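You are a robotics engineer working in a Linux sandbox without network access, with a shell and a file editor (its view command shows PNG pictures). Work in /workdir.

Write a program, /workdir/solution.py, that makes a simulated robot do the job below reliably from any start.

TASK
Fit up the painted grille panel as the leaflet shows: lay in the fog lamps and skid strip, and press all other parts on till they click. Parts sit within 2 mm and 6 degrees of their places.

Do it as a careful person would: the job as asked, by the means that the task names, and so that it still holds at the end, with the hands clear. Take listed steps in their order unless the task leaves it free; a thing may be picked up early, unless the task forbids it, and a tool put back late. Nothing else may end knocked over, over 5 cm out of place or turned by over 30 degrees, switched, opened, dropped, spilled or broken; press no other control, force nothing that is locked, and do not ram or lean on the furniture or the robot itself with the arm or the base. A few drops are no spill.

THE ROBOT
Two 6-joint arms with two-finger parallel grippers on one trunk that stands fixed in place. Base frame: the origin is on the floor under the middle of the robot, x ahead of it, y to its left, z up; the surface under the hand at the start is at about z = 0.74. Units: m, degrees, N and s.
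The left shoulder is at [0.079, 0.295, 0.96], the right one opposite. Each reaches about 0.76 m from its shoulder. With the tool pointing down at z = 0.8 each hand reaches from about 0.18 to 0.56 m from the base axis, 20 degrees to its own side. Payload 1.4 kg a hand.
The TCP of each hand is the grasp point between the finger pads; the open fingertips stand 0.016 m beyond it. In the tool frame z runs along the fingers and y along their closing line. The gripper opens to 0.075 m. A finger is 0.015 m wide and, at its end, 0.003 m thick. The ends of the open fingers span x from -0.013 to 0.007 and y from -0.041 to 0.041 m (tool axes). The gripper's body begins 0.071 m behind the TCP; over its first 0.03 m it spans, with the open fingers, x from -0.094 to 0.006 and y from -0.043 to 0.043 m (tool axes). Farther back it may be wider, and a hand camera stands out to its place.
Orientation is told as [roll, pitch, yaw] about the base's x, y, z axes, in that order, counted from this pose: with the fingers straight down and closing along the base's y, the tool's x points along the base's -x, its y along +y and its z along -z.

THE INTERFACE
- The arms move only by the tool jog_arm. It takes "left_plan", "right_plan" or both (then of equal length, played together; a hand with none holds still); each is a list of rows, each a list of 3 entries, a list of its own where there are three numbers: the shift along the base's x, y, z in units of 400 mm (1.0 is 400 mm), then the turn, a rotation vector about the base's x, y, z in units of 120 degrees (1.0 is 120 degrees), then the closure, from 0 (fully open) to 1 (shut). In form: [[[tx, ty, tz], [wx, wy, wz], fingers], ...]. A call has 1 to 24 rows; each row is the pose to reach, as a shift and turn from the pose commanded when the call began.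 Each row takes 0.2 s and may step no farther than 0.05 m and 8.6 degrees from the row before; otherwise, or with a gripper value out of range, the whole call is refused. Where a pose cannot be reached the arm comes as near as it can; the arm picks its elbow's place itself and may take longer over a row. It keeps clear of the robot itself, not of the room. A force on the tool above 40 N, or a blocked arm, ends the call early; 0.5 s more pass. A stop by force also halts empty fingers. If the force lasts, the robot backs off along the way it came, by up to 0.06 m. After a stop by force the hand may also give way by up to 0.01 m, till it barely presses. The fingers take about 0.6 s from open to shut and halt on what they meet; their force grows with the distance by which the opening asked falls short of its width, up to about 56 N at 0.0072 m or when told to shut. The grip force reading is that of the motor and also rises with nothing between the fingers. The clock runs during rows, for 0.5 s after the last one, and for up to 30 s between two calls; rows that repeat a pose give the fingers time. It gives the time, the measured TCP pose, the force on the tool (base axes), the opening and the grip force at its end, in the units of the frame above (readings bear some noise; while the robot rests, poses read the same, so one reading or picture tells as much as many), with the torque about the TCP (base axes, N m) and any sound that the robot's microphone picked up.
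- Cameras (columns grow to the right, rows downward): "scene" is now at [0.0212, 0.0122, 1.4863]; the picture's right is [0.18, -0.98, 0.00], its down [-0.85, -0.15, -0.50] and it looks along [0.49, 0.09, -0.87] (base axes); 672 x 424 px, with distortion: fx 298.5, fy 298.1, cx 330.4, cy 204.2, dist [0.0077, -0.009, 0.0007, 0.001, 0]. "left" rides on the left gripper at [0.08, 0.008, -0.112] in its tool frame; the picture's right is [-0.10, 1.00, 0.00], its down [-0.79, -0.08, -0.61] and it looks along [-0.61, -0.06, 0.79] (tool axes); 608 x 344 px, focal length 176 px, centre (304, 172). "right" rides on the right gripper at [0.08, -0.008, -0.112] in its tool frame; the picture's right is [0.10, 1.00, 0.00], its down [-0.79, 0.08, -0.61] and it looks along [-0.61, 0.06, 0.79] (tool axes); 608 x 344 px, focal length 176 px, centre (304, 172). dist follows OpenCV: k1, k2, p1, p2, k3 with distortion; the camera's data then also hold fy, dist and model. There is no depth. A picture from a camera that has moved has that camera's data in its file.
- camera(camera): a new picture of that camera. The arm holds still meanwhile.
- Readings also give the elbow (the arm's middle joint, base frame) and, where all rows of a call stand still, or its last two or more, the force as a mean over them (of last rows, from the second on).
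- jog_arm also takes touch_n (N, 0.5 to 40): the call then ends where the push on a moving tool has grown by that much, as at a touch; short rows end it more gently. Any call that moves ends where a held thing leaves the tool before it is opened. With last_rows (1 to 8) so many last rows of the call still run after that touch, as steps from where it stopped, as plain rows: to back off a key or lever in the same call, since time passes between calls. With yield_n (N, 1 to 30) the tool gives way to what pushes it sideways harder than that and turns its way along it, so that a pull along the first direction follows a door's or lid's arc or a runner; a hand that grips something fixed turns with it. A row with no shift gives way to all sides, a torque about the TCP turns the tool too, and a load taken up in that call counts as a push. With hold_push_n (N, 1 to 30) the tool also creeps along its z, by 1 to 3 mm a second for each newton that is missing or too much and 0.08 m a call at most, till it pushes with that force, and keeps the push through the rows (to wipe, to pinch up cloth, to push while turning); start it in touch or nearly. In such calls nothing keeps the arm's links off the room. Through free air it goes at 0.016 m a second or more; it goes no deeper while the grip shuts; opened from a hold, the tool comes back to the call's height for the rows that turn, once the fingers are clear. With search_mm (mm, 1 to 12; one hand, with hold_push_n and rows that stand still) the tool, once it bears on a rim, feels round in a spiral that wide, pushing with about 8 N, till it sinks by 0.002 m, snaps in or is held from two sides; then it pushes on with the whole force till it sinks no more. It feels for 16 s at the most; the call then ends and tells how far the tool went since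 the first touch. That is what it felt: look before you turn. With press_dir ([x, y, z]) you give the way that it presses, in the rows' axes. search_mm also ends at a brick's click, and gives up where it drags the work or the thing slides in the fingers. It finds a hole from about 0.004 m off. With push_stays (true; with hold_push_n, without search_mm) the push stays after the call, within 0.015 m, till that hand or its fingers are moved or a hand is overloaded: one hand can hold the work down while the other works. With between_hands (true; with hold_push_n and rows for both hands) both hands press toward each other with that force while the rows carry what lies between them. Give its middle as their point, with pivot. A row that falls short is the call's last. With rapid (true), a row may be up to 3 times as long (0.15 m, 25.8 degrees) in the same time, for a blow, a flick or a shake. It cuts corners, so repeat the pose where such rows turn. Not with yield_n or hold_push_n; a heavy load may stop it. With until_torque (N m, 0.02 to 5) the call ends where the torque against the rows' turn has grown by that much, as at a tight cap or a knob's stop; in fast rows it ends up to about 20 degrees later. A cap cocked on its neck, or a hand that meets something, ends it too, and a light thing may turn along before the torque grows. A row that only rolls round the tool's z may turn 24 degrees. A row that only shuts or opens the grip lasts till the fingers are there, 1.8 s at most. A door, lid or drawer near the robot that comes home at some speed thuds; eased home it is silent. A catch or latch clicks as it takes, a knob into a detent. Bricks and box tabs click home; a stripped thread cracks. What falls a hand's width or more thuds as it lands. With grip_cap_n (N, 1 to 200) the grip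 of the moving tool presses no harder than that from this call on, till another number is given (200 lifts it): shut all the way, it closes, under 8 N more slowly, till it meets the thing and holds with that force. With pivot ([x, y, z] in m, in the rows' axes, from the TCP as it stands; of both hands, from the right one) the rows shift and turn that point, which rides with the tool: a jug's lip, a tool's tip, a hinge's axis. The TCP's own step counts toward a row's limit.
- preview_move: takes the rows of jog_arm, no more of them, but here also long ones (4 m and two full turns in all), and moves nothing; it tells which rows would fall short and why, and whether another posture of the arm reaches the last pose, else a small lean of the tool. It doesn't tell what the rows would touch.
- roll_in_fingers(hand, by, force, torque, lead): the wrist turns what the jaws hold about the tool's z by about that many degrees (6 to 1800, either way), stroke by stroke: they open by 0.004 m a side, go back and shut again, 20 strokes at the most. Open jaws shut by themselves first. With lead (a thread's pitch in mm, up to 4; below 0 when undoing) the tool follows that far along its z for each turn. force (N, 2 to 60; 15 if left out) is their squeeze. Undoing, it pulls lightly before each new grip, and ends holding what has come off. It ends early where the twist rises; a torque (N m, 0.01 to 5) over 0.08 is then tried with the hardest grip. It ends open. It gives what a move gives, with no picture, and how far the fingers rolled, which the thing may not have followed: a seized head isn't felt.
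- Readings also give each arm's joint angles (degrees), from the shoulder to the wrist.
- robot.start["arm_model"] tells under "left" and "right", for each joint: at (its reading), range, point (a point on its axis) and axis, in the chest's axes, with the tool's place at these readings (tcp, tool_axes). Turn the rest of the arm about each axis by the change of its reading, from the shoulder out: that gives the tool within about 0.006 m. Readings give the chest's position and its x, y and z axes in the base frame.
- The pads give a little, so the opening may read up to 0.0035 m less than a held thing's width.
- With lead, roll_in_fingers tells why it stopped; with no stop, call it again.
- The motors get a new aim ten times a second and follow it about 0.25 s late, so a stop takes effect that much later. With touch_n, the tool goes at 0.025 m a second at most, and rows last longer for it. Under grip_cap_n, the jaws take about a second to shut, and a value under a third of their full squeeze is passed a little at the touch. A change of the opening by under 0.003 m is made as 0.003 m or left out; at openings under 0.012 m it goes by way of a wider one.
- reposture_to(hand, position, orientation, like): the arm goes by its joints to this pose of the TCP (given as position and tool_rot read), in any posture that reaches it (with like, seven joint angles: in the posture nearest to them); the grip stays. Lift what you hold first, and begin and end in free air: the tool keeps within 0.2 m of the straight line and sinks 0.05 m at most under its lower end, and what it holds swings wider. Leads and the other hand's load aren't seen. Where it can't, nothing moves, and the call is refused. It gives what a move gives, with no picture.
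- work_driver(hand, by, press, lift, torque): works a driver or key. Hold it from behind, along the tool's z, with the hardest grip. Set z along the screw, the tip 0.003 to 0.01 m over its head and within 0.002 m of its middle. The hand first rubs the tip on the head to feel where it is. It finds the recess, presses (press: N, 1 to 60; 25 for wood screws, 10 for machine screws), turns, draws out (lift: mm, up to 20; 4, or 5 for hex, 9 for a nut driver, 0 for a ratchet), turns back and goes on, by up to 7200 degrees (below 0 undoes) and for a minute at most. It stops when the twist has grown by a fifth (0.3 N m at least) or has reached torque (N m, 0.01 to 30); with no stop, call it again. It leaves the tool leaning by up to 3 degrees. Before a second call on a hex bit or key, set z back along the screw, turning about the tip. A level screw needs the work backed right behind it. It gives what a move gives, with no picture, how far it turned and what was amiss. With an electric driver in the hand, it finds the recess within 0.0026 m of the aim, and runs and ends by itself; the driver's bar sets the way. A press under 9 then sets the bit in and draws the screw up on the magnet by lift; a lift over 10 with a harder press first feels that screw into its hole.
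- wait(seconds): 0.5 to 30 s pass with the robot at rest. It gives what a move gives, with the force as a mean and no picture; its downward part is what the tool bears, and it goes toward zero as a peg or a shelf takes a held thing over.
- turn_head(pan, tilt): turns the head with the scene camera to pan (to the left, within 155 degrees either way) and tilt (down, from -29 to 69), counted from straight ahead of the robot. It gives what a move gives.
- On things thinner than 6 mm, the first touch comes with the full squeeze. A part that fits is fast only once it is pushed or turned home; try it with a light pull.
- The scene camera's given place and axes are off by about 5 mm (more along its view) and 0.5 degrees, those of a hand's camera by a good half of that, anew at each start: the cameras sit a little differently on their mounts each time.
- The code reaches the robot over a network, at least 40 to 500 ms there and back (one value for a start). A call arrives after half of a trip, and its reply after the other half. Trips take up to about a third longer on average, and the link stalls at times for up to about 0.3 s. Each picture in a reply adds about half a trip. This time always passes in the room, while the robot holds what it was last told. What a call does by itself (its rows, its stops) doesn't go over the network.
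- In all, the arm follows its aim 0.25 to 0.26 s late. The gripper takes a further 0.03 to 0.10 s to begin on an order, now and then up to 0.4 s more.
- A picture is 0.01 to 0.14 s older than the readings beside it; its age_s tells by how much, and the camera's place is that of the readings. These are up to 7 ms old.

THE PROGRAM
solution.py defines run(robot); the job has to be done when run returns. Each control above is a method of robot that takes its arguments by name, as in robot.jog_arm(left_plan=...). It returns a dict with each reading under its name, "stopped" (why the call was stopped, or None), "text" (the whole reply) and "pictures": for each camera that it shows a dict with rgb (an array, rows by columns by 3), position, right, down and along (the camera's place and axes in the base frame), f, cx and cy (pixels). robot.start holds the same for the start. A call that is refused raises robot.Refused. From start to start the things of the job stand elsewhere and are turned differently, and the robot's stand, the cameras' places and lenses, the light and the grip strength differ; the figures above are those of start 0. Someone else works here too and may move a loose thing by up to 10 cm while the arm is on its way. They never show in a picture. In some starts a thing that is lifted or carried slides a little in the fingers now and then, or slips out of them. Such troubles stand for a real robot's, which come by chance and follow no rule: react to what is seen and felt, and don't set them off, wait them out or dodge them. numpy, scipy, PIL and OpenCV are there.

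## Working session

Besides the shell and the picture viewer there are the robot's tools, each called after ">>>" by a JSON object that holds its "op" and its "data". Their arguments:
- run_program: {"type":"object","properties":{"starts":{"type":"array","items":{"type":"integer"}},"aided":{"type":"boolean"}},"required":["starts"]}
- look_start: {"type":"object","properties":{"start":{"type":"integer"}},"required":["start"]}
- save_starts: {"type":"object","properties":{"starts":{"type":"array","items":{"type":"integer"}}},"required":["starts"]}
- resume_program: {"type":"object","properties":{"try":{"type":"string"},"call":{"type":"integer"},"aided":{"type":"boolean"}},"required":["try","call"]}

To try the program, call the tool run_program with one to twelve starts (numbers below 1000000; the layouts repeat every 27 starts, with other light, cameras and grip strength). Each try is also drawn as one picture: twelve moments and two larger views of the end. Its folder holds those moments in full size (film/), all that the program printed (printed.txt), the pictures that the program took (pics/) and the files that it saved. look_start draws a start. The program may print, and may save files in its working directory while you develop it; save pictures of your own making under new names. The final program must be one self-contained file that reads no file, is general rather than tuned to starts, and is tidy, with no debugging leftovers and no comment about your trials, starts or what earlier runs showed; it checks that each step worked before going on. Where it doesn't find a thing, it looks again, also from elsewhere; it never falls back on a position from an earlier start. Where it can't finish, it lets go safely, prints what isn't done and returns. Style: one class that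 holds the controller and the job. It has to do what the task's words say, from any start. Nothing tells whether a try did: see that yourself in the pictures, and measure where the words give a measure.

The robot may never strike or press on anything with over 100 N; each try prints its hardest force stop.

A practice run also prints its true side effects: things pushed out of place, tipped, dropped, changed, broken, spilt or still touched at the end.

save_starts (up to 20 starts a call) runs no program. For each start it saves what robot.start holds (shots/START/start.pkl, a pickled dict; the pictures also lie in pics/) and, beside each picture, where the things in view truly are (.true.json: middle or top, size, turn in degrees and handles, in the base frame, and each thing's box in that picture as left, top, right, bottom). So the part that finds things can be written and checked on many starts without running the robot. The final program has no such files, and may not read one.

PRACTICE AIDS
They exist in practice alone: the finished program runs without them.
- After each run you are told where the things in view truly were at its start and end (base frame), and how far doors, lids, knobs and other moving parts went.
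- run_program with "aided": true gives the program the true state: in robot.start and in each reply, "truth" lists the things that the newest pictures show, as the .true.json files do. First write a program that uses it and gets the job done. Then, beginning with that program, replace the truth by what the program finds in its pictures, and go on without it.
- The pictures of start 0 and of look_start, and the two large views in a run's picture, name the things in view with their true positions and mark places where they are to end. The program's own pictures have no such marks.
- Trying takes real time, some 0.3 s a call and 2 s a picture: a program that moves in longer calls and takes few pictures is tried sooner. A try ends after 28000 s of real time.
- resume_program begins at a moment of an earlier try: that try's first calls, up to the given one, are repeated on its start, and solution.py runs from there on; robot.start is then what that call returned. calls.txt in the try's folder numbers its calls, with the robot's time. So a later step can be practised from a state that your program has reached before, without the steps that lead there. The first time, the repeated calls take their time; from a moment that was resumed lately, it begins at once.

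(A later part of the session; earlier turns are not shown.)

```bash
cd /workdir && cat src/a_core.py src/b_shapes.py
```

```text
"""Fits up the grille panel: finds each part, takes it, sets it in its place and presses it home."""
from types import SimpleNamespace

import cv2
import numpy as np
from scipy.ndimage import map_coordinates
from scipy.spatial import ConvexHull
from scipy.spatial.transform import Rotation

MM = 0.001
DEG = np.pi / 180
TABLE_Z = 0.74
PANEL_Z = 0.774


# Poses are 4 x 4 matrices; most helpers also take stacks of them.

def shift(x=0.0, y=0.0, z=0.0):
    offset = np.stack(np.broadcast_arrays(x, y, z), -1)
    pose = np.tile(np.eye(4), offset.shape[:-1] + (1, 1))
    pose[..., :3, 3] = offset
    return pose


def turn(axis, angle):
    i, j = {"x": (1, 2), "y": (2, 0), "z": (0, 1)}[axis]
    pose = np.tile(np.eye(4), np.shape(angle) + (1, 1))
    pose[..., i, i] = pose[..., j, j] = np.cos(angle)
    pose[..., j, i] = np.sin(angle)
    pose[..., i, j] = -np.sin(angle)
    return pose


def to_pose(vector):
    """Pose from a shift and a rotation vector."""
    vector = np.asarray(vector, float)
    pose = shift(vector[..., 0], vector[..., 1], vector[..., 2])
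    pose[..., :3, :3] = Rotation.from_rotvec(vector[..., 3:]).as_matrix()
    return pose


def to_vector(pose):
    return np.concatenate([pose[..., :3, 3], Rotation.from_matrix(pose[..., :3, :3]).as_rotvec()], -1)


def inverse(pose):
    return np.linalg.inv(pose)


def apply(pose, points):
    points = np.asarray(points, float)
    if points.ndim == 1:
        return pose[..., :3, :3] @ points + pose[..., :3, 3]
    return points @ np.swapaxes(pose[..., :3, :3], -1, -2) + pose[..., None, :3, 3]


def norm(vectors):
    return np.linalg.norm(vectors, axis=-1)


def difference(pose, origin):
    """The shift and the rotation vector that lead from one pose to another."""
    return np.concatenate([(pose - origin)[..., :3, 3], to_vector(pose @ inverse(origin))[..., 3:]], -1)


# The arm. Joints: azimuth, shoulder, elbow, wrist pitch, wrist swing, roll.

SHOULDER = {"left": shift(0.06, 0.3, 0.96), "right": shift(0.06, -0.3, 0.96)}
FINGERS_DOWN = turn("y", np.pi)
WRIST_TO_TOOL = shift(-0.044, 0, -0.1663) @ FINGERS_DOWN
SHOULDER_OFFSET, UPPER_ARM, FOREARM, FOREARM_BEND, WRIST_LINK = 0.02, 0.264, 0.25224, 13.76 * DEG, 0.074
JOINT_LOW = np.array([-140, -60, 22, -87, -80, -117]) * DEG
JOINT_HIGH = np.array([140, 115, 165, 87, 80, 117]) * DEG


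def forward(joints):
    """Tool pose in the shoulder's frame."""
    azimuth, shoulder, elbow, pitch, swing, roll = np.moveaxis(joints, -1, 0)
    return (turn("z", azimuth) @ shift(x=SHOULDER_OFFSET) @ turn("y", shoulder) @ shift(z=UPPER_ARM)
            @ turn("y", elbow - FOREARM_BEND) @ shift(z=FOREARM) @ turn("y", pitch + FOREARM_BEND - np.pi)
            @ shift(z=-WRIST_LINK) @ turn("x", swing) @ turn("z", roll) @ WRIST_TO_TOOL)


def backward(pose):
    """Joint angles for a tool pose in the shoulder's frame; the elbow is straight if it is too far."""
    wrist = pose @ inverse(WRIST_TO_TOOL)
    azimuth = np.arctan2(wrist[..., 1, 3], wrist[..., 0, 3])
    wrist = turn("z", -azimuth) @ wrist
    lean = np.arctan2(wrist[..., 0, 2], wrist[..., 2, 2])
    swing = -np.arcsin(np.clip(wrist[..., 1, 2], -1, 1))
    roll = np.arctan2(wrist[..., 1, 0], wrist[..., 1, 1])
    out = wrist[..., 0, 3] + WRIST_LINK * np.sin(lean) - SHOULDER_OFFSET
    up = wrist[..., 2, 3] + WRIST_LINK * np.cos(lean)
    bend = np.arccos(np.clip((out**2 + up**2 - UPPER_ARM**2 - FOREARM**2) / (2 * UPPER_ARM * FOREARM), -1, 1))
    shoulder = np.arctan2(out, up) - np.arctan2(FOREARM * np.sin(bend), UPPER_ARM + FOREARM * np.cos(bend))
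    elbow = bend + FOREARM_BEND
    return np.stack([azimuth, shoulder, elbow, lean + np.pi - shoulder - elbow, swing, roll], -1)


# What is estimated for each arm: how it differs from its readings, and the pose of the part it deals with.

OFFSETS, BASE, MOUNT, GIVE, LOCAL, PART = (slice(6 * k, 6 * k + 6) for k in range(6))
LOCAL_SIGMA = np.array([0.09, 0.07, 0.09, 0.17, 0.15, 0.2]) * DEG
GIVE_MEAN = np.array([0.13, 0.045, 0.045, 0.4, 0.17, 0.09]) * DEG
STATE_SIGMA = np.concatenate([np.array([1, 2, 2, 3.5, 1.5, 3.5]) * DEG, [16 * MM, 9 * MM, 9 * MM], [0.7 * DEG] * 3,
                              [2 * MM, 2.5 * MM, 3.5 * MM], [0.35 * DEG] * 3, 0.6 * GIVE_MEAN, LOCAL_SIGMA, [MM] * 6])


def true_joints(arm, states, joints):
    """Joint angles for their readings, with offsets, sag under gravity and play in the gears."""
    _, shoulder, elbow, pitch, _, _ = np.moveaxis(joints, -1, 0)
    upper, fore = UPPER_ARM * np.sin(shoulder), FOREARM * np.sin(shoulder + elbow - FOREARM_BEND)
    hand = apply(forward(joints * [0, 1, 1, 1, 1, 1]), [-0.025, 0, -0.09])
    at_wrist = 6.2 * WRIST_LINK * np.sin(shoulder + elbow + pitch) + 6.9 * (hand[..., 0] - SHOULDER_OFFSET - upper - fore)
    at_elbow = at_wrist + 20.3 * fore
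    loads = np.stack(np.broadcast_arrays(arm.play, at_elbow + 32.6 * upper, at_elbow, at_wrist,
                                         -np.tanh(hand[..., 1] / 0.007), 0), -1)
    actual = joints + states[..., OFFSETS] + states[..., LOCAL] + states[..., GIVE] * loads
    actual[..., 3] += states[..., GIVE][..., 5] * np.tanh(at_wrist / 0.1)
    return actual


def true_tool(arm, states, joints):
    return SHOULDER[arm.name] @ to_pose(states[..., BASE]) @ forward(true_joints(arm, states, joints))


def joints_for(arm, poses):
    """The joint readings at which the tool truly has these poses in the room."""
    joints = wanted = backward(inverse(SHOULDER[arm.name] @ to_pose(arm.belief.mean[BASE])) @ poses)
    for _ in range(2):
        joints = joints + wanted - true_joints(arm, arm.belief.mean, joints)
    return joints


def new_belief(sigma):
    return SimpleNamespace(mean=np.zeros(len(sigma)), cov=np.diag(np.square(sigma)))


def loosen(belief, block, sigma, keep=0.0):
    """Keeps only a share of what is known about a block of the state and adds new doubt."""
    belief.mean[block] *= keep
    belief.cov[block] *= keep
    belief.cov[:, block] *= keep
    belief.cov[block, block] += np.diag(np.square(sigma))


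def root_of(belief):
    return np.linalg.cholesky(belief.cov + 1e-14 * np.eye(len(belief.mean)))


def adjust(belief, misfit, sigma, start=None, outlier=np.inf, shared=0.0):
    """The belief after learning that misfit(state) is zero, within sigma and an error shared by all entries."""
    root, size = root_of(belief), len(belief.mean)
    place = np.append(np.zeros(size) if start is None else np.linalg.solve(root, start - belief.mean), 0)
    for _ in range(3):
        state = belief.mean + root @ place[:size]
        values = misfit(np.vstack([state, state + 1e-3 * root.T]))
        slopes = np.vstack([(values[1:] - values[0]) / 1e-3, np.full(values.shape[1], shared)])
        errors = values[0] + shared * place[size]
        weighted = slopes / np.square(sigma) / (1 + (errors / outlier) ** 2) ** 2
        information = weighted @ slopes.T + np.eye(size + 1)
        place -= np.linalg.solve(information, weighted @ errors + place)
    return SimpleNamespace(mean=belief.mean + root @ place[:size], surprise=norm(place),
                           cov=root @ inverse(information)[:size, :size] @ root.T)


def nudged(pose, about, vector):
    """A pose after a small shift and a turn about a point."""
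    return shift(*about) @ to_pose(vector) @ shift(*-about) @ pose


# Shapes are unions of convex solids of one colour each, given in millimetres.

WOOD, BLACK, BLUE, GREY, WHITE, CHROME = range(6)
PALETTE = np.array([[200, 150, 80], [25, 25, 28], [75, 145, 190], [145, 145, 148], [225, 225, 225], [140, 140, 140.0]])


def prism(outline, low, high):
    return np.array([(x, y, z) for x, y in outline for z in (low, high)], float)


def oblong(length, width, x=0.0, y=0.0, corner=0.0):
    angles = (np.arange(4)[:, None] + np.linspace(0, 1, 4 if corner else 1)) * np.pi / 2
    centres = np.array([[1, 1], [-1, 1], [-1, -1], [1, -1]]) * [length / 2 - corner, width / 2 - corner] + [x, y]
    return (centres[:, None] + corner * np.stack([np.cos(angles), np.sin(angles)], -1)).reshape(-1, 2)


def circle(diameter, x=0.0, y=0.0):
    angles = np.arange(24) * 15 * DEG
    return 0.5035 * diameter * np.stack([np.cos(angles), np.sin(angles)], -1) + [x, y]


def opening(outline, level=0.0):
    """A hole, as the dark patch that it makes in a face."""
    return prism(outline, level, level + 0.05), BLACK


def make_shape(traced, plain=()):
    """Face planes of all solids, and sample points along the edges of those that are traced in pictures."""
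    planes, samples, corners = [], [], []
    for index, (points, colour) in enumerate([*traced, *plain]):
        hull = ConvexHull(np.asarray(points) * MM)
        planes.append(np.unique(hull.equations.round(7), axis=0))
        corners.append(hull.points[hull.vertices])
        for face, side in np.argwhere(hull.neighbors > np.arange(len(hull.neighbors))[:, None]):
            normals = hull.equations[[face, hull.neighbors[face, side]], :3]
            first, last = hull.points[np.delete(hull.simplices[face], side)]
            if index < len(traced) and normals[0] @ normals[1] < 0.9999 and norm(last - first) > 0.3 * MM:
                count = int(np.ceil(norm(last - first) / (3 * MM)))
                step = (last - first) / count
                samples += [[*(first + (k + 0.5) * step), *step, *normals.ravel(), colour] for k in range(count)]
    samples, points = np.reshape(samples, (-1, 13)), np.vstack(corners)
    centre = (points.min(0) + points.max(0)) / 2
    return SimpleNamespace(planes=np.vstack(planes), starts=np.cumsum([0] + [len(p) for p in planes[:-1]]),
                           colours=np.array([colour for _, colour in [*traced, *plain]]), solids=corners,
                           corners=points, centre=centre, radius=norm(points - centre).max(),
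                           points=samples[:, :3], steps=samples[:, 3:6], faces=samples[:, 6:12].reshape(-1, 2, 3),
                           paint=samples[:, 12].astype(int))


def make_finger(sections, side):
    """Each section: z, back x, front x, inner y and outer y, counted from the gripping face."""
    rings = [[(back, side * inner, z), (front, side * inner, z), (front, side * outer, z), (back, side * (inner + 1), z)]
             for z, back, front, inner, outer in sections]
    pieces = [(a + b, BLACK) for a, b in zip(rings, rings[1:])]
    return make_shape(pieces[:-1], pieces[-1:])


FINGER_SECTIONS = [(16.9, -5, 5.9, 0.15, 2.7), (5, -15.9, 6.3, 0.15, 4.5), (-10.8, -29.9, 6.5, 1, 7.2),
                   (-46.3, -58.9, 6.3, 2.6, 22.3), (-66, -72, 6.3, 3, 30)]
FINGERS = {side: make_finger(FINGER_SECTIONS, side) for side in (1, -1)}
PALM = make_shape([], [(prism(oblong(104, 104, -42), -170, -62), BLACK)])

PANEL_OUTLINE = [(-203, -101), (203, -101), (235, -20), (235, 101), (-235, 101), (-235, -20)]
PANEL_HOLES = [[(-83.9, -21.85), (83.9, -21.85), (137.3, 93.3), (-137.3, 93.3)], oblong(300.8, 24.8, 0, -82),
               circle(48.4, -186, 6), circle(48.4, 186, 6), oblong(62.2, 10, -188, 72), oblong(62.2, 10, 188, 72),
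               circle(17.3, -124, -30), circle(17.3, 124, -30), oblong(36.3, 16.4, -60, -44),
               oblong(20.2, 16.4, 0, -44), circle(22.4, 60, -44)]
PANEL = make_shape([opening(hole) for hole in PANEL_HOLES],
                   [(prism(PANEL_OUTLINE, -34, 0), BLUE)] + [(prism(oblong(34, 30, x, 112), -30, -8), GREY) for x in (-180, 180)])


def round_solid(*levels):
    """A turned body from (diameter, height) pairs."""
    return np.array([(x, y, z) for diameter, z in levels for x, y in circle(diameter)])


def make_ring():
    points = round_solid((57, 0), (57, 17.5), (43, 17.5), (43, 14), (48.5, 0)).reshape(5, -1, 3)
    return make_shape([(points[:, [k - 1, k]].reshape(-1, 3), BLACK) for k in range(points.shape[1])])


def make_slat(length):
    return make_shape([(np.vstack([prism(oblong(length, 11), 12, 12.5), prism(oblong(length - 3, 8), 13, 14)]), CHROME)],
                      [(prism(oblong(length - 0.1, 10.9), 0, 12), WOOD)])


def make_plug(stub, sunk, head, height):
    """A painted cap on a stub. Its wall mirrors what is round it."""
    return make_shape([(prism(circle(stub), 0, sunk), BLACK), (round_solid((head - 1, height - 1.8), (head - 4, height)), BLUE)],
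                      [(prism(circle(head - 1.1), sunk, height - 1.8), WOOD)])


def make_kind(name, shape, seats, width, sunk, stub, length=0, clips=(0,), tilt=0):
    """A kind of part. Its origin is the middle of its underside, and x runs along it.

    seats: the places of its origin on the panel; width: across the jaws; sunk: how much of it the fingers must
    leave free; stub: how far it goes in; length: none for round parts; clips: where along x it is pressed;
    tilt: how it lies on the table.
    """
    return SimpleNamespace(name=name, shape=shape, seats=[shift(*np.multiply(seat, MM)) for seat in seats],
                           width=width * MM, sunk=sunk * MM, stub=stub * MM, length=length * MM,
                           clips=np.multiply(clips, MM), tilt=tilt * DEG, height=shape.corners[:, 2].max(),
                           spread=np.array([1.0 if length > 100 else 0.42, 0.42]) * MM,
                           turns=turn("z", np.arange(0, 360, 180 if length else 15) * DEG))


RIVET_PLACES = (-120, -40, 40, 120)
SLATS = [make_kind(name + " chrome slat", make_slat(162 + 26 * k), [(0, 28 * k - 6, -2)], 12, 4, 7, 162 + 26 * k,
                   (-59 - 13 * k, 59 + 13 * k)) for k, name in enumerate(["shortest", "short", "long", "longest"])]
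FOG_LAMP = make_kind("fog lamp", make_shape(
    [(prism(circle(48), 0, 27), BLACK)], [(prism(circle(42), 27, 27.5), CHROME), (round_solid((31, 28), (24, 36)), WHITE)]),
    [(-186, 6, -16), (186, 6, -16)], 48, 16, 16, clips=())
LAMP_RING = make_kind("lamp ring", make_ring(), [(-186, 6, 0), (186, 6, 0)], 57, 3, 12)
RUNNING_LAMP = make_kind("running lamp", make_shape(
    [(prism(oblong(61, 9), 0, 8), BLACK), (prism(oblong(72, 16, corner=4), 7.5, 16), BLACK),
     (prism(oblong(68, 12, corner=3), 16, 19), WHITE)]), [(-188, 72, -8), (188, 72, -8)], 16, 8, 8, 72)
SENSOR = make_kind("parking sensor", make_plug(16.4, 12, 21.6, 21), [(-124, -30, -12), (124, -30, -12)], 22, 12, 12)
TOWING_COVER = make_kind("towing eye cover", make_plug(21.4, 8, 30.6, 17), [(60, -44, -8)], 31, 8, 8)
FRONT_CAMERA = make_kind("front camera", make_shape(
    [(prism(oblong(19.6, 15.4), 0, 11), BLACK), (prism(oblong(26, 22, corner=2), 11, 21.2), GREY)],
    [(round_solid((13, 21), (13, 24), (4, 27)), CHROME)]), [(0, -44, -11)], 22, 11, 11, 26, tilt=90)
RADAR_COVER = make_kind("radar cover", make_shape(
    [(prism(oblong(35.4, 15.4), 0, 8), BLACK),
     (np.vstack([prism(oblong(45.6, 23.4, corner=3), 8.5, 15), prism(oblong(40, 18), 8, 17)]), BLACK)]),
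    [(-60, -44, -8)], 24, 8, 8, 46)
SKID_STRIP = make_kind("skid strip", make_shape(
    [(prism(oblong(300, 24), 0, 12), GREY)] + [opening(circle(7.5, x), 12) for x in RIVET_PLACES]),
    [(0, -82, -3)], 24, 3, 3, 300, clips=())
RIVET = make_kind("push rivet", make_shape(
    [(round_solid((4.6, 0), (6.3, 1), (6.3, 20)), BLACK), (round_solid((15.7, 19.3), (15.7, 25.3), (12.5, 27), (7, 28)), BLACK)]),
    [(x, -82, -10.5) for x in RIVET_PLACES], 16, 19, 19.5, tilt=75)
LEAFLET = [*SLATS[::-1], FOG_LAMP, LAMP_RING, RUNNING_LAMP, SENSOR, TOWING_COVER, FRONT_CAMERA, RADAR_COVER,
           SKID_STRIP, RIVET]
BLOCK = make_kind("block", make_shape([opening(circle(7.5, x, y), 22) for x in (-22, 22) for y in (-22, 22)],
                                      [(prism(oblong(90, 90), 0, 22), WOOD)]), [], 90, 0, 0, 90)
```

```bash
cd /workdir && cat src/d_plan.py src/e_finding.py
```

```text
# Planning. The room is a map of heights; a plan is a list of carries, each with one hand and one grip.

MAP_CELL, MAP_CORNER, MAP_SIZE = 1.5 * MM, np.array([0.0, -0.9]), (700, 1200)
PLATFORM_LOW, PLATFORM_HIGH = np.array([-1, -0.44, 0.8]), np.array([0.166, 0.44, 0.875])
FINGER_LENGTH = FINGER_SECTIONS[0][0] * MM
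PAD = np.array([0.5, 0, 13]) * MM
WIDEST = 0.075
STOPOVER_COST = 25


def finger_points(gap):
    """Points on the outside of both fingers, in the tool's frame."""
    sections = np.array(FINGER_SECTIONS)[::-1]
    levels = [16.9, 12, 5, -3, -11, -20, -32, -46, -66]
    back, front, inner, outer = (np.interp(levels, sections[:, 0], column) for column in sections.T[1:])
    around = [(front, inner), (front, outer), ((front + back) / 2, 0.8 * outer), (back, inner + 2.5)]
    return np.vstack([np.column_stack([x, side * (y + gap / 2 / MM), levels]) for side in (1, -1) for x, y in around]) * MM


def hand_points():
    """Points on the gripper's body, the wrist and the hand camera, in the tool's frame."""
    body = prism([(x, y) for x in np.linspace(-94, 6, 5) for y in np.linspace(-43, 43, 5)], -101, -71)
    wrist = prism(circle(70, -44)[::3], -135, -175)
    camera = prism([(x, y) for x in (-15, 0, 15) for y in (-24, 0, 24)], -22, 0)
    return np.vstack([body, wrist, apply(shift(80, 0, -112) @ turn("y", -38 * DEG), camera)]) * MM


HAND_POINTS = hand_points()


def platform_gap(points):
    return np.maximum(points - PLATFORM_HIGH, PLATFORM_LOW - points).max(-1).min(-1)


def map_cells(points):
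    cells = np.clip((points[..., :2] - MAP_CORNER) / MAP_CELL + 0.5, 0, np.subtract(MAP_SIZE, 1)).astype(np.int32)
    return cells[..., 0], cells[..., 1]


def make_room(bodies, ground):
    """Heights with these bodies on the ground: as they are, and with a margin round everything."""
    heights = ground.copy()
    solids = [apply(pose, solid) for shape, pose in bodies for solid in shape.solids]
    for solid in sorted(solids, key=lambda corners: corners[:, 2].max()):
        cv2.fillConvexPoly(heights, cv2.convexHull(np.column_stack(map_cells(solid)[::-1])), solid[:, 2].max())
    return SimpleNamespace(fine=heights, coarse=cv2.dilate(heights, np.ones((17, 17), np.uint8)))


def clearance(heights, points):
    return (points[..., 2] - heights[map_cells(points)]).min(-1)


def lying(kind, x, y, yaw, tilt):
    """Pose of a part on the table, with its middle over x and y."""
    rest = turn("x", tilt) @ shift(z=-kind.height / 2)
    return shift(x, y, TABLE_Z - apply(rest, kind.shape.corners)[:, 2].min()) @ turn("z", yaw) @ rest


def list_grips(kind, tilt):
    """Tool poses in the part's frame, with the width between the jaws and a cost for each."""
    grips = []
    for across, width in ((shift(), kind.width), (turn("z", 90 * DEG), kind.length),
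                          (turn("x", 90 * DEG), kind.height), (turn("x", -90 * DEG), kind.height)):
        for from_end in (0.025, 0.055, 0.085) if kind in SLATS else (kind.length / 2,):
            along = min(from_end - kind.length / 2, 0)
            for pitch in np.arange(-180, 180, 4) * DEG if 0 < width < WIDEST else ():
                hand = across @ turn("y", pitch) @ FINGERS_DOWN @ shift(*-PAD)
                level = kind.sunk + 2.5 * MM - apply(hand, finger_points(0)[::9])[:, 2].min()
                if across[2, 2] < 0.5:
                    level = kind.height / 2
                elif tilt or abs(pitch) > 45 * DEG:
                    level = kind.sunk + min(5 * MM, 0.35 * (kind.height - kind.sunk))
                if tilt or hand[2, 2] < -0.45:
                    grips.append((shift(along, 0, level) @ hand, width, (along / 0.03) ** 2 + 90 * (width > 0.07)))
    return [np.array(column) for column in zip(*grips)]


def list_variants(kind):
    """Ways to hold a part at one place: turned so that it looks the same and, if it is long, leaning a little."""
    leans = turn("x", np.arange(-28, 29, 4) * DEG if kind.length > 0.07 else np.zeros(1))
    leans = shift(z=-apply(leans, kind.shape.corners)[..., 2].min(-1)) @ leans
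    return (kind.turns[:, None] @ leans).reshape(-1, 4, 4)


def pose_costs(arm, room, tools, widths):
    """How awkward it is to bring the tool down into each of these poses; infinite where it cannot be done."""
    costs = np.full(len(tools), np.inf)
    chosen = np.flatnonzero(tools[:, 2, 2] < -0.45)
    for rise in (0.04, -0.012, 0):
        joints = joints_for(arm, shift(z=rise) @ tools[chosen])
        slack = np.minimum(joints - JOINT_LOW, JOINT_HIGH - joints) / DEG
        chosen, joints, slack = (values[slack.min(1) > 3] for values in (chosen, joints, slack))
    tools, read = tools[chosen], SHOULDER[arm.name] @ forward(joints)
    cost = (np.arccos(np.minimum(-tools[:, 2, 2], 1)) / (15 * DEG)) ** 2 + 120 * np.abs(tools[:, 2, 1])
    cost += (np.maximum(60 - joints[:, 2] / DEG, 0) / 7) ** 2 + 0.5 * np.maximum(10 - slack.min(1), 0)
    headroom = clearance(room.coarse, apply(tools, HAND_POINTS)) / MM
    cost += np.where(headroom < 4, np.inf, 0.5 * np.maximum(15 - headroom, 0))
    for width in np.unique(widths[chosen]):
        same = widths[chosen] == width
        points = np.vstack([finger_points(width + 12 * MM), HAND_POINTS])
        gap = np.minimum(platform_gap(apply(tools[same], points)) + 3 * MM, platform_gap(apply(read[same], points))) / MM
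        cost[same] += np.where(gap < 2, np.inf, np.maximum(30 - gap, 0))
        for spare, penalty in ((2, 60), (7, 30), (13, 10), (22, 3)):
            points = apply(tools[same], finger_points(width + spare * MM))
            cost[same] += penalty * (clearance(room.fine, points) < 0.5 * MM)
    for name, failed in room.failures:
        alike = np.exp(-(norm((tools - failed)[:, :3, 0]) / 0.4) ** 2) * (norm((tools - failed)[:, :2, 3]) < 0.025)
        cost += 50 * (name == arm.name) * alike
    costs[chosen] = cost
    return costs


def grip_costs(arms, room, kind, grips, widths, poses):
    """For each pose of a part, each arm and each grip: the least cost, and the variant that has it."""
    tools = poses[:, None, None] @ (list_variants(kind)[:, None] @ grips)
    widths = np.broadcast_to(widths, tools.shape[:3]).ravel()
    costs = np.stack([pose_costs(arm, room, tools.reshape(-1, 4, 4), widths).reshape(tools.shape[:3]) for arm in arms], 1)
    return costs.min(2), costs.argmin(2)


def skew_grips(arms, room, part):
    """Grips that don't lie flat on a part. They only serve to fetch it from where no other grip reaches."""
    kind, random = part.kind, np.random.default_rng(len(room.failures))
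    tools = turn("z", random.uniform(-1, 1, 30000)) @ turn("y", random.uniform(-1.1, 0.3, 30000))
    tools = tools @ turn("z", random.uniform(-3, 3, 30000)) @ FINGERS_DOWN @ shift(*-PAD)
    grips = inverse(part.pose) @ shift(*apply(part.pose, kind.shape.corners.mean(0))) @ tools
    widths = np.ptp(grips[:, :3, 1] @ kind.shape.corners[::1 + len(kind.shape.corners) // 100].T, axis=1).round(3)
    tips = apply(part.pose @ grips, finger_points(0)[::9])[..., 2].min(1) - (widths / 2 + 7 * MM) * np.abs(tools[:, 2, 1])
    rise = np.maximum(apply(part.pose, kind.shape.corners)[:, 2].min() + MM - tips, 0)
    grips = inverse(part.pose) @ shift(z=rise) @ part.pose @ grips
    closing = np.abs(grips[:, :3, 1])
    skew = np.arccos(np.minimum(closing.max(1) if kind.length else norm(closing[:, :2]), 1))
    extra = 40 + (skew / (5 * DEG)) ** 2 + (rise / MM) ** 2 + np.where(widths > WIDEST - 8 * MM, np.inf, 0)
    costs = extra + np.min([pose_costs(arm, room, part.pose @ grips, widths) for arm in arms], 0)
    return [column[np.argsort(costs)[:10]] for column in (grips, widths, extra)]


def free_places(room, kind, tilt):
    """Some poses in which a part can be put down in between."""
    random = np.random.default_rng(len(room.failures))
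    poses = lying(kind, random.uniform(0.23, 0.55, 3000), random.normal(0, 0.25, 3000), random.uniform(0, 7, 3000), tilt)
    cells = map_cells(apply(poses, 1.3 * kind.shape.points[::7]))
    return poses[((room.coarse[cells] < TABLE_Z + MM) & room.table[cells]).all(1)][:60]


def plan_carry(arms, room, part, seat, direct=False):
    """The first carry of the easiest way to bring a part to a seat, by way of the table if that helps."""
    kind = part.kind
    grips, widths, extra = list_grips(kind, part.tilt)
    flat = len(grips)
    poses = np.array([part.pose, shift(z=(5 if part.tilt else 3) * MM) @ seat])
    costs, variants = grip_costs(arms, room, kind, grips, widths, poses)
    onward = np.array([np.inf, 0])
    if not direct and (costs.sum(0) + extra).min() > min(STOPOVER_COST + (costs[1] + extra).min() + costs[0].min(), 80):
        if costs[0].min() > 50:
            grips, widths, extra = map(np.concatenate, zip((grips, widths, extra), skew_grips(arms, room, part)))
        poses = np.vstack([poses, free_places(room, kind, part.tilt)])
        costs, variants = grip_costs(arms, room, kind, grips, widths, poses)
        costs[1, :, flat:] = np.inf
        onward = np.append(onward, np.full(len(poses) - 2, np.inf))
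        for _ in range(2):
            onward[2:] = STOPOVER_COST + (costs[2:] + extra + (costs + onward[:, None, None]).min(0)).min((1, 2))
    totals = costs[0] + extra + costs + onward[:, None, None]
    goal, hand, grip = np.unravel_index(totals.argmin(), totals.shape)
    poses[1] = seat
    start, end = (poses[k] @ list_variants(kind)[variants[k, hand, grip]] for k in (0, goal))
    return SimpleNamespace(cost=totals.min(), reach=costs[0].min(), arm=arms[hand], part=part, grip=grips[grip],
                           width=widths[grip], flat=grip < flat, approach=inverse(part.pose) @ start @ grips[grip],
                           start=start, end=end, seat=seat if goal == 1 else None)


# Finding things. A picture is laid out on the map, and shapes are matched against what differs from the table.

MAP_POINTS = np.dstack([*(np.indices(MAP_SIZE).T * MAP_CELL + MAP_CORNER).T, np.full(MAP_SIZE, TABLE_Z)])
SMALLEST_PATCH = 80 * MM**2 / MAP_CELL**2


def grown(mask, radius):
    return cv2.distanceTransform(np.uint8(~mask), cv2.DIST_L2, 3) * MAP_CELL <= radius


def patches_of(mask):
    """The cells of each connected patch that is large enough to matter."""
    _, labels, sizes, _ = cv2.connectedComponentsWithStats(np.uint8(mask))
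    return [np.argwhere(labels == label) for label in range(1, len(sizes)) if sizes[label, 4] > SMALLEST_PATCH]


def mask_of(cells):
    mask = np.zeros(MAP_SIZE, bool)
    mask[tuple(cells.T)] = True
    return mask


def hull_of(patches):
    hull = np.zeros(MAP_SIZE, np.uint8)
    if patches:
        cv2.fillConvexPoly(hull, cv2.convexHull(np.int32(np.vstack(patches)[:, ::-1])), 1)
    return hull > 0


def lay_out(picture, bodies, reach):
    """How much each cell of the map speaks for each colour (1) or for bare table (-1), where the table is in sight."""
    points = apply(inverse(picture.pose), MAP_POINTS)
    pixels = project(picture, points)
    flat = (np.indices(picture.rgb.shape[1::-1]).T[::2, ::2] - picture.middle) / picture.focal
    rays = unit(np.dstack([flat, np.ones(flat.shape[:2])]))
    hidden = np.isfinite(cast(moved(inverse(picture.pose), bodies), rays.reshape(-1, 3))[0]).reshape(rays.shape[:2])
    seen = in_frame(picture, pixels) & (norm(points) < reach) & ~grown(sample(np.float32(hidden), pixels / 2) > 0.3, 3 * MM)
    view = sample(picture.rgb, pixels)
    light = view.mean(-1)
    warmth = (view[..., 0] - view[..., 2]) / (view[..., 0] + view[..., 2] + 20)
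    wood = ~grown(~seen | (warmth < 0.2) | (light < 60), 7 * MM)
    stretches = patches_of(wood)
    table = hull_of([cells for cells in stretches if len(cells) > 0.06 * max(map(len, stretches))])
    seen &= table
    if wood.any():
        light, warmth = light / np.median(light[wood]), warmth / np.median(warmth[wood])
    present = np.clip(np.maximum((0.55 - warmth) / 0.2, (0.62 - 0.25 * warmth - light) / 0.12), -1, 1)
    blue, dark, pale = np.clip([-4 * warmth - 0.4, (0.7 - light) / 0.3, (light - 0.7) / 0.3], 0, 1)
    fits = [np.full(MAP_SIZE, 0.3), 1.5 * dark - 0.5 - 0.5 * blue, 1.3 * np.maximum(blue, 0.7 * pale) - 0.3,
            1 - 0.8 * dark - blue, 2 * pale - 1 - blue, 0.9 - blue]
    evidence = np.float32([np.where(present > 0, present * fit, present) for fit in fits])
    evidence[BLACK] = np.maximum(evidence[BLACK], np.clip((0.56 - light) / 0.2, -1, 0.4) - blue)
    evidence[CHROME] = np.maximum(evidence[CHROME], cv2.dilate(evidence[CHROME], np.ones((3, 3))) - 0.6)
    return SimpleNamespace(evidence=np.where(seen, evidence, np.float32(-0.05)), seen=seen, present=seen & (present > 0),
                           table=table, light=light, eye=picture.pose[:3, 3])


def match_shape(view, evidence, cells, kind, tilt, yaw):
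    """The best place among some cells for a part that lies in this way, with how well it explains them."""
    pose = lying(kind, *MAP_POINTS[tuple((cells.min(0) + cells.max(0)) // 2)][:2], yaw, tilt)
    solids = [apply(pose, solid) - view.eye for solid in kind.shape.solids]
    shadows = [(view.eye[:2] + s[:, :2] * (TABLE_Z - view.eye[2]) / s[:, 2:] - MAP_CORNER) / MAP_CELL for s in solids]
    corner = np.floor(np.vstack(shadows).min(0)).astype(int)
    template = np.full(np.int32(np.vstack(shadows).max(0) - corner + 2), 255, np.uint8)
    for index in np.argsort([-norm(solid.mean(0)) for solid in solids]):
        corners = shadows[index] - corner - 0.5 * unit(shadows[index] - shadows[index].mean(0))
        cv2.fillConvexPoly(template, cv2.convexHull(np.int32(16 * corners[:, ::-1])), int(kind.shape.colours[index]), shift=4)
    play = np.minimum(np.ptp(cells, axis=0) // 2, 80) + 8
    window = np.ix_(*(np.arange(corner[k] - play[k], corner[k] + play[k] + template.shape[k]) % MAP_SIZE[k] for k in (0, 1)))
    scores = sum(cv2.matchTemplate(evidence[colour][window], np.float32(template == colour), cv2.TM_CCORR)
                 for colour in set(kind.shape.colours))
    offset = np.unravel_index(scores.argmax(), scores.shape) - play
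    covered = (np.argwhere(template < 255) + corner + offset) % MAP_SIZE
    seen = view.seen[tuple(covered.T)]
    return SimpleNamespace(kind=kind, tilt=tilt, yaw=yaw, pose=shift(*offset * MAP_CELL) @ pose, fitted=False,
                           covered=covered, score=scores.max(), quality=scores.max() / ((seen & (template[template < 255] != WOOD)).sum() + 10))


def match_patch(view, cells):
    """The part that best explains a patch of cells, or some of it."""
    evidence = np.where(view.seen & ~grown(mask_of(cells), 4 * MM), np.float32(-1), view.evidence)
    evidence[WOOD] = np.maximum(evidence[WOOD], 0)
    angles = np.arange(0, 180, 0.5) * DEG
    across = np.column_stack([-np.sin(angles), np.cos(angles)]) @ cells.T
    direction = angles[np.argmax([np.square(np.convolve(np.bincount(np.int32(4 * (row - row.min()))), np.ones(12))).sum()
                                  for row in across])]
    matches = []
    for kind in LEAFLET:
        if kind.width * max(kind.width, kind.length) < 4 * len(cells) * MAP_CELL**2:
            yaws = np.arange(0, 360, 20) if kind.tilt else np.arange(0, 180, 15) if 0 < kind.length < 0.1 else [0]
            matches += [match_shape(view, evidence, cells, kind, kind.tilt, direction + yaw * DEG) for yaw in yaws]
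    return max((match_shape(view, evidence, cells, good.kind, good.tilt, good.yaw + step * 0.8 * MM / good.kind.shape.radius)
                for good in sorted(matches, key=lambda match: -match.score)[:3] for step in range(-4, 5)),
               key=lambda match: match.score)


def find_things(view):
    """The parts on the table, and the cells that bulky things take up."""
    patches = patches_of(~grown(~grown(view.present, 2 * MM), 2 * MM))
    parts, bulky, solid = [], np.zeros(MAP_SIZE, bool), ~grown(~view.present, 2.5 * MM)
    while patches:
        cells = patches.pop()
        area, sides = len(cells) * MAP_CELL**2, np.multiply(cv2.minAreaRect(np.int32(cells))[1], MAP_CELL)
        if area > 0.03 or area > max(0.006, 0.6 * sides.prod()) and sides.min() > 0.045:
            # A smaller patch may be just the label of a carton that has the colour of the table.
            bulky |= cv2.dilate(np.uint8(mask_of(cells)), np.ones((15, 75) if area < 0.03 else (1, 1))) > 0
        elif solid[tuple(cells.T)].any():
            best = match_patch(view, cells)
            taken = grown(hull_of([best.covered]), 4 * MM)
            rest = mask_of(cells) & ~taken
            if best.quality > 0.3 and len(cells) - rest.sum() > 0.8 * SMALLEST_PATCH:
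                round_it = grown(hull_of([best.covered]), 7 * MM) & ~taken
                best.whole = view.seen[taken].all()
                best.merit = best.quality - view.evidence[:, round_it][1:].max(0).mean()
                parts.append(best)
                patches += patches_of(rest)
    return [part for part in parts if not bulky[tuple(part.covered.T)].all()], bulky


def find_block(view):
    """The wooden block, which shows only by its four holes, as a list of bodies."""
    grain = cv2.blur(np.abs(view.light - cv2.blur(view.light, (21, 21))), (21, 21))
    spots = cv2.morphologyEx(view.light, cv2.MORPH_BLACKHAT, np.ones((9, 9))) - 4 * grain
    spots = cv2.dilate(spots * view.seen, np.ones((3, 3)))
    matches = []
    for yaw in np.arange(0, 90, 3) * DEG:
        holes = np.zeros((49, 49), np.uint8)
        holes[tuple(np.int32(24.5 + 32 * MM / MAP_CELL * turn("z", yaw + np.arange(45, 360, 90) * DEG)[:, :2, 0].T))] = 1
        _, score, _, (column, row) = cv2.minMaxLoc(cv2.erode(spots, holes))
        matches.append((score, yaw, row, column))
    score, yaw, row, column = max(matches)
    top = MAP_POINTS[row, column] + (view.eye - MAP_POINTS[row, column]) * BLOCK.height / (view.eye[2] - TABLE_Z)
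    return [(BLOCK.shape, lying(BLOCK, *top[:2], yaw, 0.0))] if score > 0.02 else []
```

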